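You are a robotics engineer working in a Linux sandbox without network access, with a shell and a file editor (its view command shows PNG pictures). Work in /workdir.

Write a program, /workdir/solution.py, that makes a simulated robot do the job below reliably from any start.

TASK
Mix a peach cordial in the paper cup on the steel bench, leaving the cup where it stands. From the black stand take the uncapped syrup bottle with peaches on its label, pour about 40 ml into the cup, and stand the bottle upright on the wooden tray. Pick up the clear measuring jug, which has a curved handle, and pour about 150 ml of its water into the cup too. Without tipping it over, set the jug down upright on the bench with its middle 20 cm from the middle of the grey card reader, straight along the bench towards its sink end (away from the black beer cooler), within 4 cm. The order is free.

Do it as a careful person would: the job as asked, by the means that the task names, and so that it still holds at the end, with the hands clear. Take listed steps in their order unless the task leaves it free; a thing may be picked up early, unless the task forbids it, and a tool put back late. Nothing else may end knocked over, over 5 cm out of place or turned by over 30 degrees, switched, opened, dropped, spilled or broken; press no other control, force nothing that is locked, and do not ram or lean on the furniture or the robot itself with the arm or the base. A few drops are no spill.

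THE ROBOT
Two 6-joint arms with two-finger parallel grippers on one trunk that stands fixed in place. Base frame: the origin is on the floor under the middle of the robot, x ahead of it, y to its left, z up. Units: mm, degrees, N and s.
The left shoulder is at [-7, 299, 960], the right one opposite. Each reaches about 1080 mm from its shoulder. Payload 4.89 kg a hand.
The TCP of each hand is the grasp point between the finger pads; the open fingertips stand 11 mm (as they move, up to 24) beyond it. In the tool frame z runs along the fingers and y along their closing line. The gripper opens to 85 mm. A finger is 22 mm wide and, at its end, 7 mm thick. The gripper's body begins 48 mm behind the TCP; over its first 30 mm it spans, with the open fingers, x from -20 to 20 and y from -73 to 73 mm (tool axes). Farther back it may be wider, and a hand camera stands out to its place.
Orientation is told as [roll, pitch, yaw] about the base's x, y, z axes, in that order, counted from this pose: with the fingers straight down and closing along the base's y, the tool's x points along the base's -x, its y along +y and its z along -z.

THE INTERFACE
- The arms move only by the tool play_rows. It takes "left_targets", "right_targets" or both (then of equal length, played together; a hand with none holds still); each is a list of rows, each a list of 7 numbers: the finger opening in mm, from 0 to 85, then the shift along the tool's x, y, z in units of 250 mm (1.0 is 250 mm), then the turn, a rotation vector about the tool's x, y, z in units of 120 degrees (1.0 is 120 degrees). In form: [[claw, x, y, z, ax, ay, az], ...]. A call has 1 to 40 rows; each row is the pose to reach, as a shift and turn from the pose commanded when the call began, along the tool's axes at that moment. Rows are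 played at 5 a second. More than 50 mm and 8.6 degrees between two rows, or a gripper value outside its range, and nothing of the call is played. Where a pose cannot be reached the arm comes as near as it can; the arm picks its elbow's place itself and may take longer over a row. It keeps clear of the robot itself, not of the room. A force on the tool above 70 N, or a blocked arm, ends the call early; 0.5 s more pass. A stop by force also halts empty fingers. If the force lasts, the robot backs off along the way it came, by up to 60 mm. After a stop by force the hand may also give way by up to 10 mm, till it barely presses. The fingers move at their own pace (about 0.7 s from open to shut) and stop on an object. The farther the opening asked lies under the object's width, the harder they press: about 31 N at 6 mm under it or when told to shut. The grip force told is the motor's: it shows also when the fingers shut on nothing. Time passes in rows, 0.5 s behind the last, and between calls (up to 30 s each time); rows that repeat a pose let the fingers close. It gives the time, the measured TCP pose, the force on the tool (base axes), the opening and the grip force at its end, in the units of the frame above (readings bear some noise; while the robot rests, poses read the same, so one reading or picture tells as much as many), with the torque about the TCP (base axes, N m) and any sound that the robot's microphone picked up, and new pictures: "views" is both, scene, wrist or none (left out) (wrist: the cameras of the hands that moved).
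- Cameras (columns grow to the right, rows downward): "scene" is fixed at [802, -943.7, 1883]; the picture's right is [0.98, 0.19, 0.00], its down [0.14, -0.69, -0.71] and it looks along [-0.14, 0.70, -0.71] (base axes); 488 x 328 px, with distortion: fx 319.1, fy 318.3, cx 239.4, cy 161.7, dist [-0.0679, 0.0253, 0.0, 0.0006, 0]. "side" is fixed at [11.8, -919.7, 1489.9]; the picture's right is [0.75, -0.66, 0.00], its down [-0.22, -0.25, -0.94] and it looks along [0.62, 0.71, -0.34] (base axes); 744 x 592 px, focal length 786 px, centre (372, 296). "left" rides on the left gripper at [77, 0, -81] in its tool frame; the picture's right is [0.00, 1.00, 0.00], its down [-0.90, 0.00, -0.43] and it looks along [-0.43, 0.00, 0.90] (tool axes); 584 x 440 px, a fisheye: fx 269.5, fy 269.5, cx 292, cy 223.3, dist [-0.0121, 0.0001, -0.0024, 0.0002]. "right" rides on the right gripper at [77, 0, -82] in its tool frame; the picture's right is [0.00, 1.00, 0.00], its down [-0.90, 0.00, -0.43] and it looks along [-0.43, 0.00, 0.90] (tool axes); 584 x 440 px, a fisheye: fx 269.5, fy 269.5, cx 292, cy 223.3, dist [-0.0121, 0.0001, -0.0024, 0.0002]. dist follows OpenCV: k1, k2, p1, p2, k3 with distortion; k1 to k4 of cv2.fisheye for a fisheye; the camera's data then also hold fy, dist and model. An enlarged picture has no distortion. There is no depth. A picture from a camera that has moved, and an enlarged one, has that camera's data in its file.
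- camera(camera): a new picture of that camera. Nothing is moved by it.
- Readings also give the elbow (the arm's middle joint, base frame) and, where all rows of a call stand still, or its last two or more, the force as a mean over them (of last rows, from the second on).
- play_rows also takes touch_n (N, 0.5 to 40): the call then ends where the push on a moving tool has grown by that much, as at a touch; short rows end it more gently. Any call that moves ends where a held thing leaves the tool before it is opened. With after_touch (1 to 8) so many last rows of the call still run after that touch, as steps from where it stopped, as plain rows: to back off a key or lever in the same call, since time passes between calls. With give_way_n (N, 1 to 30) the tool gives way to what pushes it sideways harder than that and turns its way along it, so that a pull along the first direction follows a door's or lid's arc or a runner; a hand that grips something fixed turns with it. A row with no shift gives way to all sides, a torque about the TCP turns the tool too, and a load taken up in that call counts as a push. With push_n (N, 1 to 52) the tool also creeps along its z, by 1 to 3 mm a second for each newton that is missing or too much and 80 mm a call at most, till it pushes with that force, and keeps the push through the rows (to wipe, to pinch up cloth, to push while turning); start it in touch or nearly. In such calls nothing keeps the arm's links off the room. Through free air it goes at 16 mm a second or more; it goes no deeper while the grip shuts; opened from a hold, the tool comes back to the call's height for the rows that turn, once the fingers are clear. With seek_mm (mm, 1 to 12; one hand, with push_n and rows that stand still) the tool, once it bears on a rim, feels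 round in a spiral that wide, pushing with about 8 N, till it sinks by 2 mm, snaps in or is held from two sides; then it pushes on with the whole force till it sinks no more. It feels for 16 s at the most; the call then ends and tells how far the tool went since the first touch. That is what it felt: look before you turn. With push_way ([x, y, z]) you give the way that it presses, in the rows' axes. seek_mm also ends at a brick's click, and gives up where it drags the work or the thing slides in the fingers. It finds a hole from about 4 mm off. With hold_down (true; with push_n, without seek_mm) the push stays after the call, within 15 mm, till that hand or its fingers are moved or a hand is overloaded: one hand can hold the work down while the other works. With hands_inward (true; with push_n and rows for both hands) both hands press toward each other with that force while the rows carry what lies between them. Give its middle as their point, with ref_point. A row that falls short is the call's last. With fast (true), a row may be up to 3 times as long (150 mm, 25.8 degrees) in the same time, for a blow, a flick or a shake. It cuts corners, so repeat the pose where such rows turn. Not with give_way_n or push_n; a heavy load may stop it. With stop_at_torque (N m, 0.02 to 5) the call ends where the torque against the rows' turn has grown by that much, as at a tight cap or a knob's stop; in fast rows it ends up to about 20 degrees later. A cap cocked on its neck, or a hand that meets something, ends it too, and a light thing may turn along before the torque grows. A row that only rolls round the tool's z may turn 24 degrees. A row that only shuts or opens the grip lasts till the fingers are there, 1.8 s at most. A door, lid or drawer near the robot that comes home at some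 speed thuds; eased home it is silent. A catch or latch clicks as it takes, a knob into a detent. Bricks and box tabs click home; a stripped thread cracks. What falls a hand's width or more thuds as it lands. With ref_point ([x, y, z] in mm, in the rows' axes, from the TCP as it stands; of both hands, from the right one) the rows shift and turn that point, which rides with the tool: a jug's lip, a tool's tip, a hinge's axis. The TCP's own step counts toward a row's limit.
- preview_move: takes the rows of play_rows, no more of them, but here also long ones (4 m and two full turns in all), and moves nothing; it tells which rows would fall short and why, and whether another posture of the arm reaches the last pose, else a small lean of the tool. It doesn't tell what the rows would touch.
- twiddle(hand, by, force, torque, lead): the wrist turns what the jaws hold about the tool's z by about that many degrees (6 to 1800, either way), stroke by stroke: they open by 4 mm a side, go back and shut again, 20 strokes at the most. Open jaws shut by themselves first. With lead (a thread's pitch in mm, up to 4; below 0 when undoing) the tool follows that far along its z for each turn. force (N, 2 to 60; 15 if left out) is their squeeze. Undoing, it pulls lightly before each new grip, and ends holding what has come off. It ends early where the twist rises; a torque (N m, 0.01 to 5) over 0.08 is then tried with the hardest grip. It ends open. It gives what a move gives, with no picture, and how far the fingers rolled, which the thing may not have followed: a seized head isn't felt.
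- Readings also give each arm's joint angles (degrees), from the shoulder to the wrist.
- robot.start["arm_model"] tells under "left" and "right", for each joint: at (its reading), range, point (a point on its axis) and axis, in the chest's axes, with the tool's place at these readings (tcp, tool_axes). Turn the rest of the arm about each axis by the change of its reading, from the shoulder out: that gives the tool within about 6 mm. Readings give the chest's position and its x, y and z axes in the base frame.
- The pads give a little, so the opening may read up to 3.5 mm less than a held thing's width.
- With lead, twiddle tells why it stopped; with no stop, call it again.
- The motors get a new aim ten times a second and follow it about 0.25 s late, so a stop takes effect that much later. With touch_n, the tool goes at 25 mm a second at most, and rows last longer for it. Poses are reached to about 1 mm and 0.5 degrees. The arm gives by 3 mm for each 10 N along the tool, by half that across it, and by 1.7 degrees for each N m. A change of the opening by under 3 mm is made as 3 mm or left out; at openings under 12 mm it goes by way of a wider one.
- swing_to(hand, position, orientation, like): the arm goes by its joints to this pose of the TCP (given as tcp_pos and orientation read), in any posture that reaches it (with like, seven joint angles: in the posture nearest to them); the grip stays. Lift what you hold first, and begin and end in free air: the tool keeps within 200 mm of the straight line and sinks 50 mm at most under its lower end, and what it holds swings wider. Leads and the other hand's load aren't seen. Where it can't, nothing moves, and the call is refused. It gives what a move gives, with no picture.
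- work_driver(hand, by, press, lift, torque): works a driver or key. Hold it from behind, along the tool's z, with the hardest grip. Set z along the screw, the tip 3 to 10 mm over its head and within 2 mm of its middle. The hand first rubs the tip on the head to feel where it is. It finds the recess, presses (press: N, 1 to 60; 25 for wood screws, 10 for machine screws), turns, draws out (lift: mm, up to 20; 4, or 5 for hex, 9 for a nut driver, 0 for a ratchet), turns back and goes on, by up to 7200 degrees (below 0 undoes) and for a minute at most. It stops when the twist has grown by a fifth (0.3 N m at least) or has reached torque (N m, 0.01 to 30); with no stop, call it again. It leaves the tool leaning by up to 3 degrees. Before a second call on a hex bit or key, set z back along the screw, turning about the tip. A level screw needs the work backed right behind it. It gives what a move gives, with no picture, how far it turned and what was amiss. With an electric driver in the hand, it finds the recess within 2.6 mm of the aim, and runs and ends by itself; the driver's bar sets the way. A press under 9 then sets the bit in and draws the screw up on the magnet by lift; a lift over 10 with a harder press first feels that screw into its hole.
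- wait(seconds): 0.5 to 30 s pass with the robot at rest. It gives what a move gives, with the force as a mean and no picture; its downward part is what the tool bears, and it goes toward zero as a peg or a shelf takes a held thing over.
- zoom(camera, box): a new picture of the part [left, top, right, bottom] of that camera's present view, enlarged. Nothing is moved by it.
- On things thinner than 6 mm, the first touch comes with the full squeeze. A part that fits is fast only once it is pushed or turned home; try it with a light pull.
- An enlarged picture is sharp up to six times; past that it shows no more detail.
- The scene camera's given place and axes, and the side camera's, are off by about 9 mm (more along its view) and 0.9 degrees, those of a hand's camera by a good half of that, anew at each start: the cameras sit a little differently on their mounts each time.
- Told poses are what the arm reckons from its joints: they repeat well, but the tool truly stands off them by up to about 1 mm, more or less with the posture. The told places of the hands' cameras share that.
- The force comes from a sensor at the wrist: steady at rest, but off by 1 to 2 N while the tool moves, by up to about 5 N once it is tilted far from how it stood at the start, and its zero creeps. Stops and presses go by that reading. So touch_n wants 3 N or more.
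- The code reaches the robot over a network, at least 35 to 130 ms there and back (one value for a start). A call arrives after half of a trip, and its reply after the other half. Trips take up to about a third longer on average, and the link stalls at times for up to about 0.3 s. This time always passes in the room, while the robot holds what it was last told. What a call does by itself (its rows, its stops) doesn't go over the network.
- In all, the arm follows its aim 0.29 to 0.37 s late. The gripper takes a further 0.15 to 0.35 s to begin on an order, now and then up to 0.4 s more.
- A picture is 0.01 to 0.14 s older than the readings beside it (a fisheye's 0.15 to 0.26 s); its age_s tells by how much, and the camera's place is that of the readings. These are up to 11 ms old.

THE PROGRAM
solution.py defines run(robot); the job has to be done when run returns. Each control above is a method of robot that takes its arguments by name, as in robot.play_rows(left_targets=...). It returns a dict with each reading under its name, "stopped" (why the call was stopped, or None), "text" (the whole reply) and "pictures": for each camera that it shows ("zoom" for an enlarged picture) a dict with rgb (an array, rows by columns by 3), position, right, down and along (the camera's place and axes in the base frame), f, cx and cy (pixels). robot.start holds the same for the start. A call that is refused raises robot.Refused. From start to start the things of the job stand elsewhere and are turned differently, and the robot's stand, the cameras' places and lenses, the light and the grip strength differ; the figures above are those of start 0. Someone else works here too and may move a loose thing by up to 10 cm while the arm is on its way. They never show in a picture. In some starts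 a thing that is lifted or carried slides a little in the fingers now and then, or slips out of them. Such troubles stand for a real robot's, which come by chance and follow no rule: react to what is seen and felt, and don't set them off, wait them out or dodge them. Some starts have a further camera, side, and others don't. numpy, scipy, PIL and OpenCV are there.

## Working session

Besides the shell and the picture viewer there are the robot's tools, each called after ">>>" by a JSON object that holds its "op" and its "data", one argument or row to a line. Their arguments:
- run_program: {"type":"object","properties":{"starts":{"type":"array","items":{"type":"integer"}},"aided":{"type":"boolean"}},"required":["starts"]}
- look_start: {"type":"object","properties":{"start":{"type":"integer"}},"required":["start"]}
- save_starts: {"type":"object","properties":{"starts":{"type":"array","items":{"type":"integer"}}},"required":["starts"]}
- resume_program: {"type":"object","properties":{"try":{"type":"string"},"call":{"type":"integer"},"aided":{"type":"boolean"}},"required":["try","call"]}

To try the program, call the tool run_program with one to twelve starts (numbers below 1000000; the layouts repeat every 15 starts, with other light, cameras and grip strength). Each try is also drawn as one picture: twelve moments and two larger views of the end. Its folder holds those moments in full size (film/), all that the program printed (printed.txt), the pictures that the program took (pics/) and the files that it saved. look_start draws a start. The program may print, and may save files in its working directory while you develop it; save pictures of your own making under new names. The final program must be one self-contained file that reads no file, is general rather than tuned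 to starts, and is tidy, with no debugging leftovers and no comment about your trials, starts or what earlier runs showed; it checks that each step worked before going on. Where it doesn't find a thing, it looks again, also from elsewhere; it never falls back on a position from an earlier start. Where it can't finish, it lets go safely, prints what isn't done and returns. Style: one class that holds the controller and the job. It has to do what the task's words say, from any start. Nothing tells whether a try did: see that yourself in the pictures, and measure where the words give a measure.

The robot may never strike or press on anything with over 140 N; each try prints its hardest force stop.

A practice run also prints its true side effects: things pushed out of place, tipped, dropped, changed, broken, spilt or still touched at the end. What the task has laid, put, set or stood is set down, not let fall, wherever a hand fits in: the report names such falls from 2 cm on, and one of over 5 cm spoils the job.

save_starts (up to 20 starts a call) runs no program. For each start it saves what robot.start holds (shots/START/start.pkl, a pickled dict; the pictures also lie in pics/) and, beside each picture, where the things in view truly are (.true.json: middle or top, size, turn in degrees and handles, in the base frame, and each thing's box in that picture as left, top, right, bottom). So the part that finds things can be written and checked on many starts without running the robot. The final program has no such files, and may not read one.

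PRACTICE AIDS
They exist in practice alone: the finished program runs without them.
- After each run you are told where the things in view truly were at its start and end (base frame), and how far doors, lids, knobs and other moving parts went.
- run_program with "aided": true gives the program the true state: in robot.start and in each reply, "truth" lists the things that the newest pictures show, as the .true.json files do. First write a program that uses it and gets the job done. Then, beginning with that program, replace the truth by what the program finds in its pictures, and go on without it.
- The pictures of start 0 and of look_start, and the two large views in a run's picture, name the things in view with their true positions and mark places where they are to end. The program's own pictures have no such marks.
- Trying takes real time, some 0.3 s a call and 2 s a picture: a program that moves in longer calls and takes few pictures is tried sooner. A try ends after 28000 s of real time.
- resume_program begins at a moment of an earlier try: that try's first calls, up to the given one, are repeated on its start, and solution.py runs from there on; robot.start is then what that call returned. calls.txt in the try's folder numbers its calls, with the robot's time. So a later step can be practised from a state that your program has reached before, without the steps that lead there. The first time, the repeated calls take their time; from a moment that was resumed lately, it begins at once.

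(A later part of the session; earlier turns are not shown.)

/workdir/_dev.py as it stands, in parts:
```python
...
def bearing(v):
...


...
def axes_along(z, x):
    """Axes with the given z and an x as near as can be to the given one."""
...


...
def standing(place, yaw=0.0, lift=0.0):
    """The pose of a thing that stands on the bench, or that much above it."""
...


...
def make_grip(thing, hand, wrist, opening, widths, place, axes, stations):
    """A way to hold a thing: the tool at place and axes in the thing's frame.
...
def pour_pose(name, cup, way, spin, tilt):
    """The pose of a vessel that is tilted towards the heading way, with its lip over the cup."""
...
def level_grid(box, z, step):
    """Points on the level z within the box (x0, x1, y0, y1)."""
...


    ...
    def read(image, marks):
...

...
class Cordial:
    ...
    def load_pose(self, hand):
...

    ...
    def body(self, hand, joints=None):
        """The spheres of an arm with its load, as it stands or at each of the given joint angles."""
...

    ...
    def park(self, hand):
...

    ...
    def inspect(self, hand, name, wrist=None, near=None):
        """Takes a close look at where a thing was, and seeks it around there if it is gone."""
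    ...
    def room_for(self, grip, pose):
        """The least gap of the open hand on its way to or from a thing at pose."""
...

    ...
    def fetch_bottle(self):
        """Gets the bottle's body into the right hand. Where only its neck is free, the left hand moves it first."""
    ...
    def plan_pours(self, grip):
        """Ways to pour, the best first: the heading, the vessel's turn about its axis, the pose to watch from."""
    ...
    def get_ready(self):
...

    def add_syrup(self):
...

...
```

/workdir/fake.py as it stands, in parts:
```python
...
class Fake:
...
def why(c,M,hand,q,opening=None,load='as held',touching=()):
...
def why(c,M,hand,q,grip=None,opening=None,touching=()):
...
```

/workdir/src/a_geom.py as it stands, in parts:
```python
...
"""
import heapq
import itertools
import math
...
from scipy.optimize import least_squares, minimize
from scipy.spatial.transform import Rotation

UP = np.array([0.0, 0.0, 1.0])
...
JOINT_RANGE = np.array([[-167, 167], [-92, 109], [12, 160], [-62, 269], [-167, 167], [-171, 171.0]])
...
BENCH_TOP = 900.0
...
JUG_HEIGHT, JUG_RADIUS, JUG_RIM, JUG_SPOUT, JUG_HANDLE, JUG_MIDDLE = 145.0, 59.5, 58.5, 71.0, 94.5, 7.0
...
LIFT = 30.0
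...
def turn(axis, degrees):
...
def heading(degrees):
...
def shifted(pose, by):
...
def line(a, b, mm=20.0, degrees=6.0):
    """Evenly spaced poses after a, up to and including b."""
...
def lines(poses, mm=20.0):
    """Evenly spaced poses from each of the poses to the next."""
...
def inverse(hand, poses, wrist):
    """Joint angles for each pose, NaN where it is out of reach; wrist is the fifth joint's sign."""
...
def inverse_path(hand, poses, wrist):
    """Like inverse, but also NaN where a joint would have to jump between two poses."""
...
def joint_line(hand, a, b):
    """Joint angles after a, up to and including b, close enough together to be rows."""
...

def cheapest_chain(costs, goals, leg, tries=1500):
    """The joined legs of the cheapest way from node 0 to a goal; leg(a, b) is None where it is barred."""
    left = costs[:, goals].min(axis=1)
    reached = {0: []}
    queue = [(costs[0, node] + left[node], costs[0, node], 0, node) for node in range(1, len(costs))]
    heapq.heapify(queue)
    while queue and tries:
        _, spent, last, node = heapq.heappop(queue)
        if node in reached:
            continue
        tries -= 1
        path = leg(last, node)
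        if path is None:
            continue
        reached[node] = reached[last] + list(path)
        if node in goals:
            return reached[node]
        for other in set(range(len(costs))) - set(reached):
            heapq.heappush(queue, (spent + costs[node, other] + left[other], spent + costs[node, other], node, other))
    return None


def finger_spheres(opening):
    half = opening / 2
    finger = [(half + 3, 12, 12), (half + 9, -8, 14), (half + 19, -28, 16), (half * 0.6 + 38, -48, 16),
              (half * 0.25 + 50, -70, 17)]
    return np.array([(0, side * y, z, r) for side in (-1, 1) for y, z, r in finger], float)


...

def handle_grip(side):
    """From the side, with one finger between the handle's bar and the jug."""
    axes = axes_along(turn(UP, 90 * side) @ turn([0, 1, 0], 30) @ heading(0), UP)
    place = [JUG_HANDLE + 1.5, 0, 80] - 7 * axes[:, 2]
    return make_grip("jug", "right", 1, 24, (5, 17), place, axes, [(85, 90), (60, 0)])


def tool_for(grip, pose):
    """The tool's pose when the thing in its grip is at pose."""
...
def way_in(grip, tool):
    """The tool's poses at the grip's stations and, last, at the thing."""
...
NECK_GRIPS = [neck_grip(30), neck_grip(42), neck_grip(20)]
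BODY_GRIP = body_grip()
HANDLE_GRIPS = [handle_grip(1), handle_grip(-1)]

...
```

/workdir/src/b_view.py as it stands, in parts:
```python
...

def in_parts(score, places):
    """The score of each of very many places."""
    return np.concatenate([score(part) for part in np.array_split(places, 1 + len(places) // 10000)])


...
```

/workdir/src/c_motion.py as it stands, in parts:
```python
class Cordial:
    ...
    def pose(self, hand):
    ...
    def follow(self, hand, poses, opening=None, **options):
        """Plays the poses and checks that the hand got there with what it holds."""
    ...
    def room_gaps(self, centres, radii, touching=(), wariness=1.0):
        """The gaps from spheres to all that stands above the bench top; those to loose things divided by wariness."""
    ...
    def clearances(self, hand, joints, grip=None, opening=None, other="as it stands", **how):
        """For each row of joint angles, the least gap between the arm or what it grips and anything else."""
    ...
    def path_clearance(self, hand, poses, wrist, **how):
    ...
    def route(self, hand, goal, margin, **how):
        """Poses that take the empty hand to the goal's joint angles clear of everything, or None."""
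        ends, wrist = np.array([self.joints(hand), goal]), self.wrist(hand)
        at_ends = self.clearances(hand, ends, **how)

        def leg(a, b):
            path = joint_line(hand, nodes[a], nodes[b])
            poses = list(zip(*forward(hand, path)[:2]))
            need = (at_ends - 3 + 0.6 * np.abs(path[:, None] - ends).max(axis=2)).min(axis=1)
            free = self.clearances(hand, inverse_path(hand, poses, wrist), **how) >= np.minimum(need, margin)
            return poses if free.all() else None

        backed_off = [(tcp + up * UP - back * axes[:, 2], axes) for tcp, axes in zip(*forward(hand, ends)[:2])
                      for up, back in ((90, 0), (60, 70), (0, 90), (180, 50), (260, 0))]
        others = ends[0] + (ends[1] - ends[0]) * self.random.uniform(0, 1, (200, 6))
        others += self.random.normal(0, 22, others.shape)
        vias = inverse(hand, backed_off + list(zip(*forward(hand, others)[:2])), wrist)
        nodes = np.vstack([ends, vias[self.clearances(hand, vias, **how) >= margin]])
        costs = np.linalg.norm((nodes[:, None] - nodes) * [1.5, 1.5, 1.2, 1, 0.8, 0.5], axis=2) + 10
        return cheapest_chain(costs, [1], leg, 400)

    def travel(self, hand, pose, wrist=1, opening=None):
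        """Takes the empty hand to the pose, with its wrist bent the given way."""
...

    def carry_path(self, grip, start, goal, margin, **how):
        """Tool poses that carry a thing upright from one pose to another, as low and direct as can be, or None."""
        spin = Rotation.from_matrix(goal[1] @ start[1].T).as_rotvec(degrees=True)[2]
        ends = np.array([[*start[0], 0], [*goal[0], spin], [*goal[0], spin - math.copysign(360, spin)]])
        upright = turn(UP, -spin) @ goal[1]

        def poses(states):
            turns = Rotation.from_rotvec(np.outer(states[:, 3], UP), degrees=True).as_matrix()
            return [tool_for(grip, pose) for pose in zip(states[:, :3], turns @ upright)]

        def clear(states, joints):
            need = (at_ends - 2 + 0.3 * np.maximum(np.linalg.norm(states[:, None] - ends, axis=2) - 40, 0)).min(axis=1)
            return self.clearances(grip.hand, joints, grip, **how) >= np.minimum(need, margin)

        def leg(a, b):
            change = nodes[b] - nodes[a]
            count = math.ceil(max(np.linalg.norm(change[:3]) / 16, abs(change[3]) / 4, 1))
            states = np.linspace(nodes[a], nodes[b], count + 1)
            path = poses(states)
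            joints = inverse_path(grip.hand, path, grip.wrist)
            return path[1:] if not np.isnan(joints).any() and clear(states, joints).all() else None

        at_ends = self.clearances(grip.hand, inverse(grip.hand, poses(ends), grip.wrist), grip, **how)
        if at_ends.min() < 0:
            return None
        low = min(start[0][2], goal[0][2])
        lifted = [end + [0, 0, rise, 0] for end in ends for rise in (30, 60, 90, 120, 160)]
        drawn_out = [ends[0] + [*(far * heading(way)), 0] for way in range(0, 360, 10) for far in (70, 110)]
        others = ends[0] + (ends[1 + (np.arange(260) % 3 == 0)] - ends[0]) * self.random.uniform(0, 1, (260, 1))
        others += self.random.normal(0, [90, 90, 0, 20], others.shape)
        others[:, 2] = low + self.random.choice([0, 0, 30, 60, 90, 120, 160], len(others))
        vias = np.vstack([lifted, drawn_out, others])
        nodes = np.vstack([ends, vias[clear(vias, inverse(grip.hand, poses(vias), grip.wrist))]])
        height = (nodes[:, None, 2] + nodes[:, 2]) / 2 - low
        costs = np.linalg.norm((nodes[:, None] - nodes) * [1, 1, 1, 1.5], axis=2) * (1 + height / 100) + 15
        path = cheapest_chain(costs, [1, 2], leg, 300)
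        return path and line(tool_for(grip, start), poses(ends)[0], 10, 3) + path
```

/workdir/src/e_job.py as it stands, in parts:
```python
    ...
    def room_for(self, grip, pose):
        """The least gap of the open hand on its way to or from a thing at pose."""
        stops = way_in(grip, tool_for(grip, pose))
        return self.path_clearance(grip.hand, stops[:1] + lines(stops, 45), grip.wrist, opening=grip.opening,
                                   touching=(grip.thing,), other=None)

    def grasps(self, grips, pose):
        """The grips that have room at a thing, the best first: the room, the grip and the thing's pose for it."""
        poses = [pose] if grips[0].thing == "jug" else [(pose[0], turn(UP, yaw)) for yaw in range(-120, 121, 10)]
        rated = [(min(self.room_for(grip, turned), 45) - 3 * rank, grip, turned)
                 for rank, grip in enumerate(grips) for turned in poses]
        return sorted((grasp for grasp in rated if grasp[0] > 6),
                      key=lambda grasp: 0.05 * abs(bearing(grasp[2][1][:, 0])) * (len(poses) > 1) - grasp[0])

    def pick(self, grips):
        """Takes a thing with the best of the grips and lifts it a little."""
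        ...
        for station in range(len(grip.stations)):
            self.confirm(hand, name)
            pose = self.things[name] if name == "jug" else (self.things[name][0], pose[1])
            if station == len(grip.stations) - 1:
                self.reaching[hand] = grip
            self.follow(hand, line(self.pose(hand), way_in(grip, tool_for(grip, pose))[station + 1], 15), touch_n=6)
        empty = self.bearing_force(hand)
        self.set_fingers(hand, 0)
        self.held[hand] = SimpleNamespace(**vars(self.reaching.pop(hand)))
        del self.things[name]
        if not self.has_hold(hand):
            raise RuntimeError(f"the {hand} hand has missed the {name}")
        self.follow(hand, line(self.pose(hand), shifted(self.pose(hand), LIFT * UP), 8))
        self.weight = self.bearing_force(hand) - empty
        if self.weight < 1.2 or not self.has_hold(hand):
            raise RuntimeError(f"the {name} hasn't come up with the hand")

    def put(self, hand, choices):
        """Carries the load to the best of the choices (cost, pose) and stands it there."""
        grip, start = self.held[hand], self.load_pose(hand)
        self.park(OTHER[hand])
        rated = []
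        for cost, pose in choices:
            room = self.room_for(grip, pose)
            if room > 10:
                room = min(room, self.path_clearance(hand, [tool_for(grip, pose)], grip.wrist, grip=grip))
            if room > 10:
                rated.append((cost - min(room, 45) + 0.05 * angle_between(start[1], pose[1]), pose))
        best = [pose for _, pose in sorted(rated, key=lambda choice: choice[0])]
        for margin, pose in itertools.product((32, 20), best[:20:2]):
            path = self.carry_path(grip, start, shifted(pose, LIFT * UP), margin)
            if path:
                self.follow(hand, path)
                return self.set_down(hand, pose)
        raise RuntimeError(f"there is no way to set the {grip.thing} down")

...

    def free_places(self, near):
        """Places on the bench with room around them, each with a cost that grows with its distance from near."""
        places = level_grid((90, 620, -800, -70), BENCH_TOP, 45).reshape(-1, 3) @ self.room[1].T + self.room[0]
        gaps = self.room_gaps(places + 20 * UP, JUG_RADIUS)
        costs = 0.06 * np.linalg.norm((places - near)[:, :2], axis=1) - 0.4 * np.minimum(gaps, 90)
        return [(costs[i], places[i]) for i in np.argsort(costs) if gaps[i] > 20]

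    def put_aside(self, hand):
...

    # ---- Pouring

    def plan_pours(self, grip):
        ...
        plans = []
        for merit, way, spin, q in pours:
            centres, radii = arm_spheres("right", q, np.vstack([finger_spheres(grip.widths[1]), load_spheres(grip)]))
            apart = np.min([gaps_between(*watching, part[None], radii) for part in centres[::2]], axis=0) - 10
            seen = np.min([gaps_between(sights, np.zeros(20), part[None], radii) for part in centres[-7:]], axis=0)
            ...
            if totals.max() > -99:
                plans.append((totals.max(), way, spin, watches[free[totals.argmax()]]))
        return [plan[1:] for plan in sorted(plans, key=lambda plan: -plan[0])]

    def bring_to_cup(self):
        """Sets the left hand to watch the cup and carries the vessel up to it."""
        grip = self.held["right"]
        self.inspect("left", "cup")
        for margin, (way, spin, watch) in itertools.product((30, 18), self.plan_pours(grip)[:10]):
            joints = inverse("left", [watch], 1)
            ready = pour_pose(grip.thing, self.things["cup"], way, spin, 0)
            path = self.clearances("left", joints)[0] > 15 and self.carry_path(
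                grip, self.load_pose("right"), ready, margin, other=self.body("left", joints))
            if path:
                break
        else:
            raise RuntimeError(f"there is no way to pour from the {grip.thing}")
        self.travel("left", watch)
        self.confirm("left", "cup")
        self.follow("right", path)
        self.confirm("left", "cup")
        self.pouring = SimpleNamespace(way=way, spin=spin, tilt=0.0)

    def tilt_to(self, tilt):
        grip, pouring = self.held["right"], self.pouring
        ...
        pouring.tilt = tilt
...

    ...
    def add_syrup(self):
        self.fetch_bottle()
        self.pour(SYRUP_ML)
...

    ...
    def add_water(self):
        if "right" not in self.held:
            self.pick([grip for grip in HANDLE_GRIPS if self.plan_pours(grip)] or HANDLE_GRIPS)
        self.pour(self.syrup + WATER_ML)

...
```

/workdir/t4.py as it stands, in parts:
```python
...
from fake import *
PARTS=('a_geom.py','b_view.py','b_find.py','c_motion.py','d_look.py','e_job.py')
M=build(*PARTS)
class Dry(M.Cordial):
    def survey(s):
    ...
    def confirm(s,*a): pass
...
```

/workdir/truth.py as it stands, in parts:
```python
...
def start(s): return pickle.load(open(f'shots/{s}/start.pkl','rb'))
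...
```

```bash
cd /workdir; python - <<'E'
def sub(f,a,b):
    s=open('/workdir/src/'+f).read(); assert s.count(a)==1,(f,a); open('/workdir/src/'+f,'w').write(s.replace(a,b))
s=open('src/a_geom.py').read()
a=s.index('def cheapest_chain'); b=s.index('def finger_spheres')
s=s[:a]+'''def cheapest_chain(costs, stride, leg):
    """The joined legs of a cheap way from node 0 to node 1, or None; leg(a, b) is None where it is barred.

    Steps of about the stride are tried first, as they are seldom barred; then corners are cut.
    """
    leg = functools.cache(leg)
    weights = costs * (1 + costs / stride)
    for _ in range(80):
        spent, before = dijkstra(weights, indices=0, return_predecessors=True)
        if spent[1] == math.inf:
            return None
        chain = [1]
        while chain[0]:
            chain.insert(0, before[chain[0]])
        barred = [(a, b) for a, b in zip(chain, chain[1:]) if leg(a, b) is None]
        if not barred:
            break
        for a, b in barred:
            weights[a, b] = weights[b, a] = math.inf
    else:
        return None
    path = []
    while len(chain) > 1:
        spent = np.cumsum([0, *costs[chain[:-1], chain[1:]]])
        skip = next(i for i in range(len(chain) - 1, 0, -1)
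                    if costs[chain[0], chain[i]] <= spent[i] and leg(chain[0], chain[i]))
        path, chain = path + leg(chain[0], chain[skip]), chain[skip:]
    return path


'''+s[b:]
s=s.replace('import heapq\n','import functools\n').replace('from scipy.spatial.transform','from scipy.sparse.csgraph import dijkstra\nfrom scipy.spatial.distance import cdist\nfrom scipy.spatial.transform')
open('src/a_geom.py','w').write(s)
sub('c_motion.py','''        costs = np.linalg.norm((nodes[:, None] - nodes) * [1.5, 1.5, 1.2, 1, 0.8, 0.5], axis=2) + 10
        return cheapest_chain(costs, [1], leg, 400)
''','''        scaled = nodes * [1.5, 1.5, 1.2, 1, 0.8, 0.5]
        return cheapest_chain(cdist(scaled, scaled) + 10, 60, leg)
''')
sub('c_motion.py','''        backed_off = [''','''        direct = leg(*ends)
        if direct:
            return direct
        backed_off = [''')
sub('c_motion.py','path = joint_line(hand, nodes[a], nodes[b])','path = joint_line(hand, a, b)')
sub('c_motion.py','+ 10, 60, leg)','+ 10, 60, lambda a, b: leg(nodes[a], nodes[b]))')
sub('c_motion.py','(200, 6)','(400, 6)')
s=open('src/c_motion.py').read()
a=s.index('    def carry_path')
s=s[:a]+'''    def carry_path(self, grip, start, goal, margin, **how):
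        """Tool poses that carry a thing upright from one pose to another, as low and direct as can be, or None."""
        spin = Rotation.from_matrix(goal[1] @ start[1].T).as_rotvec(degrees=True)[2]
        arm, axes = tool_for(grip, (np.zeros(3), turn(UP, -spin) @ goal[1]))

        def poses(states):
            turns = Rotation.from_rotvec(np.outer(states[:, 3], UP), degrees=True).as_matrix()
            return list(zip(states[:, :3] + turns @ arm, turns @ axes))

        def clear(states, joints):
            need = at_ends - 2 + 0.3 * np.maximum(cdist(states, ends) - 40, 0)
            return self.clearances(grip.hand, joints, grip, **how) >= np.minimum(need.min(axis=1), margin)

        def leg(a, b):
            change = nodes[b] - nodes[a]
            count = math.ceil(max(np.linalg.norm(change[:3]) / 16, abs(change[3]) / 4, 1))
            states = np.linspace(nodes[a], nodes[b], count + 1)
            path = poses(states)
            joints = inverse_path(grip.hand, path, grip.wrist)
            return path[1:] if not np.isnan(joints).any() and clear(states, joints).all() else None

        for whole_spin in (spin, spin - math.copysign(360, spin))[:1 + (abs(spin) > 90)]:
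            ends = np.array([[*start[0], 0], [*goal[0], whole_spin]])
            at_ends = self.clearances(grip.hand, inverse(grip.hand, poses(ends), grip.wrist), grip, **how)
            if at_ends.min() < 0:
                return None
            low = ends[:, 2].min()
            nearby = [end + [*(far * heading(way) + rise * UP), 0] for end in ends for way in range(0, 360, 10)
                      for far, rise in ((70, 0), (110, 0), (way / 9, 30 + way / 3))]
            others = ends[0] + (ends[1] - ends[0]) * self.random.uniform(0, 1, (1600, 4))[:, [0, 0, 0, 1]]
            others += self.random.normal(0, [120, 120, 0, 25], others.shape)
            others[:, 2] = low + self.random.choice([0, 0, 0, 30, 60, 90, 120, 155], len(others))
            vias = np.vstack([nearby, others])
            free = in_parts(lambda part: clear(part, inverse(grip.hand, poses(part), grip.wrist)), vias, 300)
            nodes = np.vstack([ends, vias[free][:600]])
            height = (nodes[:, None, 2] + nodes[:, 2]) / 2 - low
            scaled = nodes * [1, 1, 1, 2]
            path = cheapest_chain(cdist(scaled, scaled) * (1 + height / 100) + 15, 100, leg)
            if path:
                return line(tool_for(grip, start), poses(ends)[0], 10, 3) + path
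        return None
'''
open('src/c_motion.py','w').write(s)
sub('b_view.py','''def in_parts(score, places):
    """The score of each of very many places."""
    return np.concatenate([score(part) for part in np.array_split(places, 1 + len(places) // 10000)])''','''def in_parts(rate, places, size=10000):
    """The rating of each of very many places."""
    return np.concatenate([rate(part) for part in np.array_split(places, 1 + len(places) // size)])''')
sub('e_job.py','''        """The least gap of the open hand on its way to or from a thing at pose."""
        stops = way_in(grip, tool_for(grip, pose))
        return self.path_clearance(grip.hand, stops[:1] + lines(stops, 45), grip.wrist, opening=grip.opening,
                                   touching=(grip.thing,), other=None)
''','''        """The least gap of the open hand on its way to or from a thing at pose; less near the joints' limits."""
        stops = way_in(grip, tool_for(grip, pose))
        joints = inverse_path(grip.hand, [stops[0], *lines(stops, 45), shifted(stops[-1], LIFT * UP)], grip.wrist)
        if np.isnan(joints).any():
            return -math.inf
        leeway = min(np.abs(joints[:, :, None] - JOINT_RANGE).min(), np.abs(joints[:, 4]).min() - 5)
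        gaps = self.clearances(grip.hand, joints, opening=grip.opening, touching=(grip.thing,), other=None)
        return min(gaps.min(), 2.5 * leeway)
''')
E
export OMP_NUM_THREADS=1 OPENBLAS_NUM_THREADS=1; (timeout 560 python t4.py 0 0 1 2 3 4 5 6 7 > v/o1.txt 2>&1 &) ; sleep 3; timeout 550 python t4.py 0 8 9 10 11 12 13 14 > v/o2.txt 2>&1; sleep 20; cat v/o1.txt v/o2.txt | uniq -c | cut -c5-330
```

```text
  1 == 0
  5 stand bottle on tray: there is no way to set the bottle down
  1 Done: 44 ml of syrup and 163 ml of water.
  1     731 rows 245 s carry25z30 | put bottle [500. 160.] 20 room 53 | carry16z30 | way 340,90 | put bottle [500. 160.] 60 room 89 | carry56z90 | put bottle [ 935. -475.] -10 room 46 | carry31z90 | way 160,180 | carry33z90 | put jug [ 693. -284.] -40 room 45
  1 == 1
  6 add syrup: there is no way to pour from the bottle
  1 Not done: add syrup, stand bottle on tray, add water, stand jug by reader, clear hands
  1     392 rows 9 s carry25z30 | put bottle [500. 160.] 20 room 53 | put bottle [500. 160.] 20 room 88 | put bottle [500. 160.] 20 room 88
  1 == 2
  6 add syrup: there is no way to pour from the bottle
  1 Not done: add syrup, stand bottle on tray, add water, stand jug by reader, clear hands
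  1     373 rows 13 s carry16z30 | put bottle [725. 260.] 40 room 58 | put bottle [725. 260.] 20 room 47 | put bottle [725. 260.] 20 room 47
  1 == 3
  6 stand bottle on tray: there is no way to set the bottle down
  1 Not done: stand bottle on tray, add water, stand jug by reader, clear hands
  1     435 rows 173 s carry15z30 | put bottle [770. 210.] 40 room 55 | carry18z30 | way 80,-90 | carry9z30 | put bottle [500.  30.] 20 room 90 | put bottle [500.  30.] 20 room 90
  1 == 8
  6 add syrup: there is no way to pour from the bottle
  1 Not done: add syrup, stand bottle on tray, add water, stand jug by reader, clear hands
  1     359 rows 23 s carry23z30 | put bottle [765.  70.] 40 room 45 | put bottle [765.  70.] 0 room 63 | put bottle [765.  70.] 0 room 63
  1 == 9
  1 Done: 44 ml of syrup and 163 ml of water.
  1     751 rows 27 s carry33z30 | put bottle [905. -65.] 0 room 45 | carry32z30 | way 80,-90 | carry47z90 | put bottle [ 939. -431.] 20 room 51 | carry41z90 | way 180,180 | carry77z120 | put jug [ 742. -145.] -120 room 53
  1 == 10
  6 add syrup: there is no way to pour from the bottle
  1 Not done: add syrup, stand bottle on tray, add water, stand jug by reader, clear hands
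  1     445 rows 31 s carry18z30 | put bottle [485. 210.] 20 room 58 | carry20z30 | put bottle [530. 210.] 80 room 56 | carry25z60 | put bottle [575. -60.] 0 room 55
  1 == 11
  6 stand bottle on tray: there is no way to set the bottle down
  1 Not done: stand bottle on tray, add water, stand jug by reader, clear hands
  1     439 rows 199 s carry16z30 | put bottle [815. 160.] 40 room 53 | carry29z30 | way 70,-90 | put bottle [500. -65.] 0 room 49 | put bottle [500. -65.] 0 room 49
  1 == 12
  6 stand bottle on tray: there is no way to set the bottle down
  1 Not done: stand bottle on tray, add water, stand jug by reader, clear hands
  1     435 rows 207 s carry25z30 | put bottle [500. 110.] 20 room 49 | carry14z30 | way 330,90 | carry10z30 | put bottle [500. 110.] 60 room 89 | put bottle [500. 110.] 20 room 90
```

```bash
cd /workdir; cat > t3.py <<'E'
from t4 import *
import sys
oc=M.cheapest_chain
def cc(costs,stride,leg):
    cnt=[0,0]
    def l(a,b):
        r=leg(a,b); cnt[r is None]+=1
        if r is None and len(costs)>0: bad.append((int(a),int(b)))
        return r
    bad=[]; t=time.time(); r=oc(costs,stride,l); print('   chain',len(costs),cnt,r is not None,round(time.time()-t,1),bad[:12] if r is None else ''); return r
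M.cheapest_chain=cc
f=Fake(1,M); c=Dry(f); c.n=1; c.log=[]; c.jit=0
c.get_ready(); c.survey(); c.fetch_bottle(); g=c.held['right']; c.inspect('left','cup'); print(c.load_pose('right')[0],c.pose('left')[0])
for way,spin,watch in c.plan_pours(g):
    q=M.inverse('left',[watch],1); ready=M.pour_pose('bottle',c.things['cup'],way,spin,0); o=c.body('left',q)
    print(way,spin,watch[0],c.clearances('left',q),ready[0],c.clearances('right',M.inverse('right',[c.pose('right'),M.tool_for(g,ready)],-1),g,other=o))
f=Fake(0,M); c=Dry(f); c.n=0; c.log=[]; c.jit=0
c.get_ready(); c.survey(); c.add_syrup(); c.park('left'); g=c.held['right']; print(c.load_pose('right')[0],c.things['jug'][0])
for yaw in (-40,0,30):
  c.carry_path(g,c.load_pose('right'),M.standing(c.things['tray'][0],yaw,39),32)
E
timeout 500 python t3.py | cut -c1-250
```

```text
   chain 602 [19, 9] True 0.1 
   chain 191 [4, 2] True 0.0 
   chain 152 [2, 1] True 0.0 
   chain 153 [4, 3] True 0.0 
[500. 160. 930.] [ 580.6   10.4 1166.5]
160 -90 [ 631.5  193.6 1141.7] [11.3] [795.7  69.5 930. ] [11.3 26.8]
130 -90 [ 631.5  193.6 1141.7] [11.3] [762.3  21.8 930. ] [11.3 26.8]
140 -90 [ 631.5  193.6 1141.7] [11.3] [776.2  35.7 930. ] [11.3 26.8]
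150 -90 [ 631.5  193.6 1141.7] [11.3] [787.4  51.8 930. ] [11.3 26.8]
320 90 [ 709.2    6.  1141.7] [-92.] [603.8 180.3 930. ] [-92.   26.8]
310 90 [ 640.    20.  1228.5] [2.4] [617.7 194.2 930. ] [ 2.4 26.8]
330 90 [ 762.   179.2 1228.5] [-3.8] [592.6 164.3 930. ] [-3.8 26.8]
340 90 [ 762.   179.2 1228.5] [-3.8] [584.3 146.5 930. ] [-3.8 26.8]
300 90 [ 762.   179.2 1228.5] [-3.8] [633.8 205.4 930. ] [-3.8 26.8]
   chain 602 [15, 9] True 0.1 
   chain 191 [4, 2] True 0.0 
   chain 149 [2, 1] True 0.0 
   chain 153 [6, 5] True 0.0 
   chain 455 [29, 80] False 0.6 [(269, 1), (451, 1), (269, 367), (33, 1), (269, 199), (33, 367), (62, 1), (451, 367), (269, 421), (267, 1), (166, 1), (33, 199)]
   chain 602 [3, 0] True 0.0 
   chain 138 [2, 1] True 0.0 
[593.3 159.5 930. ] [ 575.3 -213.   900. ]
   chain 602 [78, 172] False 1.3 [(494, 403), (291, 128), (0, 253), (253, 405), (183, 354), (494, 305), (469, 85), (437, 403), (469, 128), (494, 228), (469, 83), (0, 405)]
   chain 197 [46, 173] False 0.5 [(59, 120), (120, 89), (0, 151), (111, 120), (120, 87), (58, 120), (120, 91), (0, 120), (120, 85), (58, 126), (126, 120), (120, 83)]
   chain 602 [69, 180] False 1.3 [(235, 246), (346, 487), (235, 541), (346, 295), (235, 166), (200, 487), (0, 476), (220, 487), (235, 448), (448, 487), (0, 219), (219, 287)]
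   chain 602 [57, 171] False 1.3 [(0, 345), (546, 269), (367, 438), (546, 432), (504, 438), (599, 539), (539, 438), (194, 316), (452, 438), (599, 269), (367, 91), (0, 282)]
```

```bash
cd /workdir; python - <<'E'
def sub(f,a,b):
    s=open('/workdir/src/'+f).read(); assert s.count(a)==1,(f,a); open('/workdir/src/'+f,'w').write(s.replace(a,b))
sub('a_geom.py','def cheapest_chain(costs, stride, leg):','def cheapest_chain(costs, strides, leg):')
sub('a_geom.py','Steps of about the stride are tried first, as they are seldom barred; then corners are cut.',"Steps within the nodes' strides are tried first, as they are seldom barred; then corners are cut.")
sub('a_geom.py','weights = costs * (1 + costs / stride)\n    for _ in range(80):','weights = costs * (1 + (costs / (strides[:, None] + strides)) ** 2)\n    for _ in range(120):')
sub('c_motion.py','''        nodes = np.vstack([ends, vias[self.clearances(hand, vias, **how) >= margin]])
''','''        gaps = self.clearances(hand, vias, **how)
        nodes, gaps = np.vstack([ends, vias[gaps >= margin]]), np.r_[margin, margin, gaps[gaps >= margin]]
''')
sub('c_motion.py','+ 10, 60, lambda','+ 10, np.minimum(gaps, 80) / 2, lambda')
sub('c_motion.py','''        def clear(states, joints):
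            need = at_ends - 2 + 0.3 * np.maximum(cdist(states, ends) - 40, 0)
            return self.clearances(grip.hand, joints, grip, **how) >= np.minimum(need.min(axis=1), margin)
''','''        def spare(states, joints):
            need = at_ends - 2 + 0.3 * np.maximum(cdist(states, ends) - 40, 0)
            return self.clearances(grip.hand, joints, grip, **how) - np.minimum(need.min(axis=1), margin)
''')
sub('c_motion.py','and clear(states, joints).all() else','and spare(states, joints).min() >= 0 else')
sub('c_motion.py','''            free = in_parts(lambda part: clear(part, inverse(grip.hand, poses(part), grip.wrist)), vias, 300)
            nodes = np.vstack([ends, vias[free][:600]])
''','''            spares = in_parts(lambda part: spare(part, inverse(grip.hand, poses(part), grip.wrist)), vias, 300)
            free = np.flatnonzero(spares >= 0)[:700]
            nodes, strides = np.vstack([ends, vias[free]]), 15 + np.r_[10, 10, np.minimum(spares[free], 70)]
''')
sub('c_motion.py','+ 15, 100, leg)','+ 15, strides, leg)')
sub('c_motion.py','(1600, 4)','(2400, 4)')
sub('c_motion.py','[0, 0, 0, 30, 60, 90, 120, 155]','[0, 0, 30, 60, 90, 120, 155]')
s=open('src/e_job.py').read()
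a=s.index('    def bring_to_cup'); b=s.index('    def tilt_to')
s=s[:a]+'''    def bring_to_cup(self):
        """Carries the vessel up to the cup and sets the left hand to watch."""
        grip = self.held["right"]
        self.inspect("left", "cup")
        self.park("left")
        for margin, (way, spin, watch) in itertools.product((32, 18), self.plan_pours(grip)[:6]):
            path = self.carry_path(grip, self.load_pose("right"), pour_pose(grip.thing, self.things["cup"], way, spin, 0), margin)
            if path:
                break
        else:
            raise RuntimeError(f"there is no way to pour from the {grip.thing}")
        self.follow("right", path)
        self.travel("left", watch)
        self.confirm("left", "cup")
        self.pouring = SimpleNamespace(way=way, spin=spin, tilt=0.0)

'''+s[b:]
open('src/e_job.py','w').write(s)
E
export OMP_NUM_THREADS=1 OPENBLAS_NUM_THREADS=1; (timeout 560 python t4.py 0 0 1 2 3 4 5 6 7 > v/o1.txt 2>&1 &) ; sleep 3; timeout 550 python t4.py 0 8 9 10 11 12 13 14 > v/o2.txt 2>&1; sleep 20; cat v/o1.txt v/o2.txt | uniq -c | grep -v 'Done: 44' | cut -c5-330
```

```text
  1 == 0
  1     685 rows 7 s carry25z30 | put bottle [500. 160.] 20 room 53 | carry10z30 | way 310,90 | carry61z150 | put bottle [ 960. -475.] 30 room 49 | carry35z150 | way 150,180 | carry36z120 | put jug [ 693. -284.] -40 room 45
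  1 == 1
  1     685 rows 7 s carry25z30 | put bottle [500. 160.] 20 room 53 | carry37z90 | way 160,-90 | carry41z120 | put bottle [ 926. -500.] 20 room 46 | carry40z60 | way 160,180 | carry29z30 | put jug [ 575. -261.] -20 room 52
  1 == 2
  1     694 rows 8 s carry16z30 | put bottle [725. 260.] 40 room 58 | carry32z30 | way 0,90 | carry54z120 | put bottle [ 998. -336.] 30 room 48 | carry38z60 | way 190,180 | carry33z60 | put jug [ 581. -270.] 10 room 65
  1 == 3
  6 add water: there is no room to take the jug
  1 Not done: add water, stand jug by reader, clear hands
  1     435 rows 11 s carry15z30 | put bottle [770. 210.] 40 room 55 | carry21z30 | way 80,-90 | carry51z150 | put bottle [ 987. -404.] -10 room 46
  1 == 4
  6 add water: there is no room to take the jug
  1 Not done: add water, stand jug by reader, clear hands
  1     441 rows 7 s carry26z30 | put bottle [500. 160.] 20 room 53 | carry23z30 | way 110,-90 | carry43z150 | put bottle [ 960. -475.] 20 room 47
  1 == 5
  1     665 rows 8 s carry17z30 | put bottle [815. 160.] 40 room 53 | carry11z30 | way 160,-90 | carry47z150 | put bottle [ 966. -410.] 30 room 49 | carry42z30 | way 0,180 | carry42z30 | put jug [ 570. -236.] 180 room 65
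  1 == 6
  1     789 rows 10 s carry30z30 | put bottle [905. -70.] -20 room 72 | carry54z150 | way 320,90 | carry73z150 | put bottle [ 917. -541.] -10 room 46 | carry72z120 | way 190,180 | carry45z90 | put jug [ 693. -206.] -50 room 49
  1 == 7
  1     720 rows 11 s carry29z30 | put bottle [590. -70.] 0 room 81 | way 110,-90 | carry47z150 | put bottle [ 960. -525.] 20 room 47 | carry56z30 | way 190,180 | carry64z30 | put jug [ 830. -186.] -130 room 65
  1 == 8
  1     683 rows 16 s carry24z30 | put bottle [765.  70.] 40 room 45 | carry21z30 | way 140,-90 | carry39z120 | put bottle [ 925. -469.] 30 room 48 | carry42z30 | way 10,180 | carry36z30 | put jug [609. -24.] -130 room 58
  1 == 9
  1     804 rows 9 s carry35z30 | put bottle [905. -65.] 0 room 45 | carry50z60 | way 320,90 | carry67z90 | put bottle [ 934. -456.] 30 room 52 | carry38z120 | way 180,180 | carry76z150 | put jug [ 742. -145.] -120 room 53
  1 == 10
  6 add water: there is no room to take the jug
  1 Not done: add water, stand jug by reader, clear hands
  1     461 rows 28 s carry19z30 | put bottle [485. 210.] 20 room 58 | carry25z30 | way 0,90 | carry60z120 | put bottle [ 813. -360.] -40 room 47
  1 == 11
  1     678 rows 8 s carry17z30 | put bottle [815. 160.] 40 room 53 | carry31z30 | way 70,-90 | carry49z150 | put bottle [ 960. -475.] -20 room 47 | carry40z120 | way 160,180 | carry38z150 | put jug [ 622. -427.] -20 room 51
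  1 == 12
  1     705 rows 7 s carry25z30 | put bottle [500. 110.] 20 room 49 | carry35z150 | way 140,-90 | carry39z120 | put bottle [ 884. -513.] 20 room 47 | carry33z30 | way 120,180 | carry23z30 | put jug [ 587. -253.] -50 room 54
  1 == 13
  6 add water: there is no room to take the jug
  1 Not done: add water, stand jug by reader, clear hands
  1     467 rows 8 s carry35z90 | put bottle [905.  30.] 20 room 56 | carry45z30 | way 330,90 | carry64z185 | put bottle [ 926. -366.] 30 room 47
  1 == 14
  1     676 rows 11 s carry15z30 | put bottle [720. 210.] 40 room 52 | carry37z30 | way 0,90 | carry72z120 | put bottle [ 910. -425.] 30 room 49 | carry42z30 | way 10,180 | carry34z30 | put jug [ 493. -281.] -170 room 62
```

```bash
cd /workdir; cat > t3.py <<'E'
from t4 import *
def hg(side,lean,wrist=1,flip=1):
    axes = M.axes_along(M.turn(M.UP, 90 * side) @ M.turn([0, 1, 0], lean) @ M.heading(0), flip*M.UP)
    place = [M.JUG_HANDLE + 1.5, 0, 80] - 7 * axes[:, 2]
    return M.make_grip("jug", "right", wrist, 24, (5, 17), place, axes, [(85, 90), (60, 0)])
for n in range(15):
  f=Fake(n,M); c=Dry(f); c.n=n; c.log=[]; c.jit=0
  c.get_ready(); c.survey(); c.things['bottle']=M.standing(c.things['tray'][0],0,9); J=c.things['jug']
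  out=[]
  for side in (1,-1):
    for lean in (20,30,45):
      for w in (1,-1):
        g=hg(side,lean,w); r=c.room_for(g,J)
        if r>0: out.append(f"s{side}l{lean}w{w}:{r:.0f}/{len(c.plan_pours(g))}")
  print(n,J[0][:2],round(M.bearing(J[1][:,0])),' '.join(out),flush=True)
  if n in (3,4,10,13):
    for side in (1,-1):
      g=hg(side,30); st=M.way_in(g,M.tool_for(g,J)); q=M.inverse('right',st,1); print('    ',side,q[-1],len(c.plan_pours(g)),end=' ')
      if not np.isnan(q).any(): why(c,M,'right',q,None,24,('jug',))
      else: print(q[:,0])
E
timeout 500 python t3.py | cut -c1-250
```

```text
0 [ 575.3 -213. ] 4 s1l20w1:23/1 s1l20w-1:17/1 s1l30w1:23/3 s1l30w-1:5/0 s1l45w1:22/3 s-1l20w1:1/3 s-1l30w1:12/3 s-1l45w1:10/1
1 [ 502.  -428.5] 18 s1l20w1:30/4 s1l30w1:51/7 s1l45w1:64/6 s1l45w-1:29/2 s-1l20w1:18/4 s-1l30w1:43/4 s-1l45w1:64/5
2 [ 563.4 -350.3] 5 s1l20w1:32/3 s1l30w1:52/3 s1l30w-1:18/0 s1l45w1:64/3 s1l45w-1:14/0 s-1l20w1:25/12 s-1l30w1:46/11 s-1l45w1:64/12
3 [ 567.2 -352.7] 87 s1l45w1:44/6 s-1l20w-1:55/7 s-1l30w-1:65/5 s-1l45w-1:64/2
     1 [ 1.4 44.1 56.7 40.9 86.2  2.2] 6 [nan 1.1 1.4]
     -1 [nan nan nan nan nan nan] 6 [nan nan nan]
4 [ 618.  -335.7] 94 s-1l20w-1:55/1 s-1l30w-1:66/0 s-1l45w-1:64/0
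     1 [ 4.5 52.8 41.1 33.8 89.5  0.3] 2 [nan nan 4.5]
     -1 [nan nan nan nan nan nan] 2 [nan nan nan]
5 [ 497.2 -351.4] -83 s-1l20w1:40/5 s-1l30w1:66/6 s-1l45w1:64/5 s-1l45w-1:9/2
6 [ 561.4 -186.3] -120 s1l20w1:41/5 s1l20w-1:41/3 s1l30w1:45/5 s1l30w-1:63/1 s1l45w1:55/5 s1l45w-1:31/0 s-1l20w1:39/7 s-1l30w1:65/8 s-1l45w1:64/7 s-1l45w-1:14/3
7 [ 604.6 -494.5] -174 s1l20w1:18/11 s1l30w1:43/11 s1l45w1:64/11 s-1l20w1:30/9 s-1l30w1:51/9 s-1l30w-1:22/9 s-1l45w1:62/8 s-1l45w-1:14/4
8 [ 604.3 -477.6] 95 s1l45w1:30/21 s-1l20w1:3/19 s-1l20w-1:55/10 s-1l30w1:12/22 s-1l30w-1:65/11 s-1l45w1:20/24 s-1l45w-1:57/9
9 [ 622.  -319.4] -82 s1l20w1:12/3 s1l20w-1:55/1 s1l30w1:23/2 s1l30w-1:65/0 s1l45w1:33/2 s1l45w-1:53/0
10 [ 541.  -358.6] 98 s1l45w1:25/20 s-1l30w-1:65/10 s-1l45w-1:60/7
     1 [ 4.4 38.5 66.5 45.  93.1 -1.8] 16 [(-14, 'bottle', (1, 16)), (-3, 'bracket foot', (0, 28)), (9, 'bracket', (0, 21)), (24, 'tray', (1, 29))] own 42
     -1 [nan nan nan nan nan nan] 20 [nan nan nan]
11 [ 549.4 -471.3] 5 s1l20w1:30/3 s1l30w1:51/9 s1l30w-1:17/6 s1l45w1:56/9 s1l45w-1:32/4 s-1l20w1:1/8 s-1l30w1:22/9 s-1l45w1:52/9
12 [ 501.4 -383.8] 7 s1l20w1:55/1 s1l30w1:66/6 s1l30w-1:21/4 s1l45w1:64/5 s1l45w-1:7/2 s-1l20w1:22/0 s-1l30w1:43/1 s-1l45w1:64/0
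13 [ 641.7 -245.3] -89 s1l20w-1:55/1 s1l30w-1:65/0 s1l45w-1:64/0
     1 [nan nan nan nan nan nan] 0 [nan nan nan]
     -1 [-3.7 55.4 36.  31.6 94.1 -2.4] 4 [ nan  nan -3.7]
14 [ 564.6 -215.8] 173 s1l30w1:11/8 s1l45w1:10/7 s-1l20w1:22/13 s-1l30w1:22/14 s-1l45w1:22/15
```

```bash
cd /workdir; python - <<'E'
def sub(f,a,b):
    s=open('/workdir/src/'+f).read(); assert s.count(a)==1,(f,a); open('/workdir/src/'+f,'w').write(s.replace(a,b))
sub('a_geom.py','def handle_grip(side):','def handle_grip(side, wrist):')
sub('a_geom.py','make_grip("jug", "right", 1, 24','make_grip("jug", "right", wrist, 24')
sub('a_geom.py','[handle_grip(1), handle_grip(-1)]','[handle_grip(side, wrist) for wrist in (1, -1) for side in (1, -1)]')
s=open('src/c_motion.py').read()
a=s.index('        def leg(a, b):\n            change = nodes[b]')
s=s[:a]+'''        def leg(a, b):
            count = math.ceil(max(np.linalg.norm((b - a)[:3]) / 16, abs(b[3] - a[3]) / 4, 1))
            states = np.linspace(a, b, count + 1)
            path = poses(states)
            joints = inverse_path(grip.hand, path, grip.wrist)
            return path[1:] if not np.isnan(joints).any() and spare(states, joints).min() >= 0 else None

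        for whole_spin in (spin, spin - math.copysign(360, spin))[:1 + (abs(spin) > 90)]:
            ends = np.array([[*start[0], 0], [*goal[0], whole_spin]])
            at_ends = self.clearances(grip.hand, inverse(grip.hand, poses(ends), grip.wrist), grip, **how)
            if at_ends.min() < 0:
                return None
            vias, low = np.zeros((0, 4)), ends[:, 2].min()
            for rise in (0, 30, 60, 90, 120, 155):
                others = ends[0] + (ends[1] - ends[0]) * self.random.uniform(0, 1, (700, 2))[:, [0, 0, 0, 1]]
                others += self.random.normal(0, [130, 130, 0, 25], others.shape)
                nearby = [end + [*(far * heading(way)), 0] for end in ends
                          for way in range(0, 360, 30 if rise else 10) for far in (way / 12 if rise else 70, 110)]
                level = np.vstack([nearby, others])
                level[:, 2] = low + rise
                vias = np.vstack([level, vias[self.random.uniform(0, 1, len(vias)) < 0.6]])
                spares = in_parts(lambda part: spare(part, inverse(grip.hand, poses(part), grip.wrist)), vias, 300)
                vias, strides = vias[spares >= 0], 15 + np.r_[10, 10, np.minimum(spares[spares >= 0], 70)]
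                nodes = np.vstack([ends, vias])
                scaled, height = nodes * [1, 1, 1, 2], (nodes[:, None, 2] + nodes[:, 2]) / 2 - low
                path = cheapest_chain(cdist(scaled, scaled) * (1 + height / 80) + 15, strides,
                                      lambda a, b: leg(nodes[a], nodes[b]))
                if path:
                    return line(tool_for(grip, start), poses(ends)[0], 10, 3) + path
        return None
'''
open('src/c_motion.py','w').write(s)
s=open('src/e_job.py').read()
a=s.index('    def free_places'); b=s.index('    # ---- Pouring')
s=s[:a]+'''    def put_aside(self, hand, grips=(), towards=None):
        """Stands the load on a free spot of the bench; with grips, where one of them has room to take it."""
        here = self.load_pose(hand)[0]
        places = level_grid((90, 620, -800, -70), BENCH_TOP, 45).reshape(-1, 3) @ self.room[1].T + self.room[0]
        gaps = self.room_gaps(places + 20 * UP, JUG_RADIUS)
        costs = 0.07 * cdist(places, [here, here if towards is None else towards]).sum(axis=1) - 0.4 * np.minimum(gaps, 70)
        choices = []
        for i in [i for i in np.argsort(costs) if gaps[i] > 15][:30]:
            for yaw in range(0, 360, 20):
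                pose = standing(places[i], yaw)
                if yaw == 0 or self.held[hand].thing == "jug":
                    rooms = [room for room, _, _ in self.grasps(grips, pose)] if grips else [0]
                choices += [(costs[i] - room, pose) for room in rooms[:1]]
        self.put(hand, choices)

    def fetch(self, grips, helpers):
        """Gets a thing into one of the grips. Where none of them has room, one of the helpers moves it first."""
        if "right" in self.held and any(self.held["right"].kind is grip for grip in grips):
            return
        if not self.held and not self.grasps(grips, self.things[grips[0].thing]):
            self.pick(helpers)
        for hand in list(self.held):
            starts = [plan.start[0] for plan in self.plan_pours(grips[0])[:1]]
            self.put_aside(hand, grips, *starts)
        self.pick(grips)

'''+s[b:]
s=s.replace('SimpleNamespace(**vars(self.reaching.pop(hand)))','SimpleNamespace(kind=self.reaching.pop(hand), **vars(grip))')
s=s.replace('self.fetch_bottle()','self.fetch([BODY_GRIP], NECK_GRIPS)')
s=s.replace('''        if "right" not in self.held:
            self.pick([grip for grip in HANDLE_GRIPS if self.plan_pours(grip)] or HANDLE_GRIPS)
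''','''        self.fetch([grip for grip in HANDLE_GRIPS if self.plan_pours(grip)] or HANDLE_GRIPS, HANDLE_GRIPS)
''').replace('''        if "right" not in self.held:
            self.pick(HANDLE_GRIPS)
''','''        self.fetch(HANDLE_GRIPS, HANDLE_GRIPS)
''')
s=s.replace('''                plans.append((totals.max(), way, spin, watches[free[totals.argmax()]]))
        return [plan[1:] for plan in sorted(plans, key=lambda plan: -plan[0])]
''','''                plans.append(SimpleNamespace(merit=totals.max(), way=way, spin=spin, tilt=0.0, watch=watches[free[totals.argmax()]],
                                             start=pour_pose(name, cup, way, spin, 0)))
        return sorted(plans, key=lambda plan: -plan.merit)
''')
s=s.replace('''        for margin, (way, spin, watch) in itertools.product((32, 18), self.plan_pours(grip)[:6]):
            path = self.carry_path(grip, self.load_pose("right"), pour_pose(grip.thing, self.things["cup"], way, spin, 0), margin)
''','''        here = self.load_pose("right")
        plans = sorted(self.plan_pours(grip), key=lambda plan: 0.1 * np.linalg.norm(plan.start[0] - here[0]) - plan.merit)
        for margin, plan in itertools.product((26, 16), plans[:4]):
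            path = self.carry_path(grip, here, plan.start, margin)
''').replace('self.travel("left", watch)','self.travel("left", plan.watch)').replace('self.pouring = SimpleNamespace(way=way, spin=spin, tilt=0.0)','self.pouring = plan')
s=s.replace('itertools.product((32, 20), best[:20:2])','itertools.product((26, 16), best[:15:3])')
s=s.replace("if grasp[0] > 6)","if grasp[0] > 9)")
open('src/e_job.py','w').write(s)
E
export OMP_NUM_THREADS=1 OPENBLAS_NUM_THREADS=1; (timeout 560 python t4.py 0 0 1 2 3 4 5 6 7 > v/o1.txt 2>&1 &) ; sleep 3; timeout 550 python t4.py 0 8 9 10 11 12 13 14 > v/o2.txt 2>&1; sleep 30; cat v/o1.txt v/o2.txt | uniq -c | grep -v 'Done: 44' | cut -c8-330
```

```text
 == 0
     695 rows 12 s carry25z30 | put bottle [500. 160.] 20 room 53 | carry12z30 | way 320,90 | carry61z90 | put bottle [ 960. -475.] 30 room 49 | carry48z30 | way 150,180 | carry32z60 | put jug [ 693. -284.] -40 room 45
 == 1
     632 rows 9 s carry22z30 | put bottle [860.  70.] 20 room 84 | way 160,-90 | carry41z90 | put bottle [ 926. -500.] 20 room 46 | carry37z30 | way 120,180 | carry24z30 | put jug [ 578. -258.] -50 room 51
 == 2
 add syrup: the right hand has no room where it should go
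 Not done: add syrup, stand bottle on tray, add water, stand jug by reader, clear hands
     218 rows 4 s carry20z30 | put bottle [590. 260.] 40 room 48
 == 3
     686 rows 9 s carry16z30 | put bottle [725. 210.] 40 room 52 | way 150,-90 | carry58z90 | put bottle [ 987. -404.] 30 room 48 | carry44z30 | way 350,180 | carry45z30 | put jug [ 683. -255.] 140 room 51
 == 4
     775 rows 16 s carry31z30 | put bottle [725. -20.] 20 room 61 | way 100,-90 | carry46z90 | put bottle [ 960. -475.] 10 room 46 | carry10z30 | put jug [ 680. -245.] 60 room 46 | carry39z30 | way 300,180 | carry53z30 | put jug [ 946. -177.] 60 room 19
 == 5
     673 rows 10 s carry15z30 | put bottle [770. 160.] 40 room 51 | carry11z30 | way 170,-90 | carry50z90 | put bottle [ 966. -410.] 30 room 49 | carry40z30 | way 10,180 | carry38z30 | put jug [ 570. -235.] -170 room 66
 == 6
     700 rows 12 s carry50z30 | put bottle [500. -25.] 0 room 71 | carry25z30 | way 0,90 | carry64z90 | put bottle [ 917. -541.] -10 room 46 | carry16z30 | way 70,180 | carry26z30 | put jug [ 701. -206.] -130 room 59
 == 7
     660 rows 13 s carry29z30 | put bottle [590. -70.] 0 room 81 | way 110,-90 | carry49z90 | put bottle [ 960. -525.] 20 room 47 | carry34z30 | way 70,180 | carry29z30 | put jug [ 830. -186.] -130 room 65
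 == 8
 stand jug by reader: there is no way to set the jug down
     748 rows 111 s carry36z30 | put bottle [630. -65.] 20 room 50 | carry9z30 | way 160,-90 | carry39z90 | put bottle [ 925. -469.] 30 room 48 | carry42z30 | way 330,180 | carry28z30 | put jug [ 495. -290.] 100 room 47 | carry19z30 | put jug [599. -32.] 30 room 66
 == 9
     787 rows 24 s carry46z30 | put bottle [500.  25.] 20 room 45 | way 80,-90 | carry50z90 | put bottle [ 934. -456.] 10 room 47 | carry61z60 | way 180,180 | carry81z90 | put jug [ 742. -145.] -120 room 53
 == 10
     743 rows 54 s carry18z30 | put bottle [485. 210.] 20 room 58 | carry9z30 | way 270,90 | carry54z90 | put bottle [ 813. -360.] -40 room 47 | carry38z30 | way 350,180 | carry41z30 | put jug [686. -58.] 150 room 65
 == 11
     684 rows 27 s carry17z30 | put bottle [815. 160.] 40 room 53 | carry9z30 | way 180,-90 | carry48z90 | put bottle [ 960. -475.] 30 room 49 | carry65z30 | way 60,180 | carry37z30 | put jug [ 635. -426.] -150 room 54
 == 12
     678 rows 11 s carry26z30 | put bottle [860. -25.] 20 room 61 | carry9z30 | way 140,-90 | carry38z120 | put bottle [ 884. -513.] 20 room 47 | carry32z30 | way 120,180 | carry22z30 | put jug [ 587. -253.] -50 room 54
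 == 13
     756 rows 14 s carry47z30 | put bottle [545.  75.] 20 room 51 | way 80,-90 | carry43z120 | put bottle [ 926. -366.] 20 room 46 | carry12z30 | put jug [ 545. -105.] -100 room 65 | carry23z30 | way 10,180 | carry30z30 | put jug [772. -40.] 180 room 58
 == 14
     646 rows 15 s carry17z30 | put bottle [630. 210.] 40 room 47 | carry23z30 | way 260,90 | carry64z90 | put bottle [ 910. -425.] -10 room 46 | carry37z30 | way 50,180 | carry33z30 | put jug [ 490. -277.] -130 room 65
```

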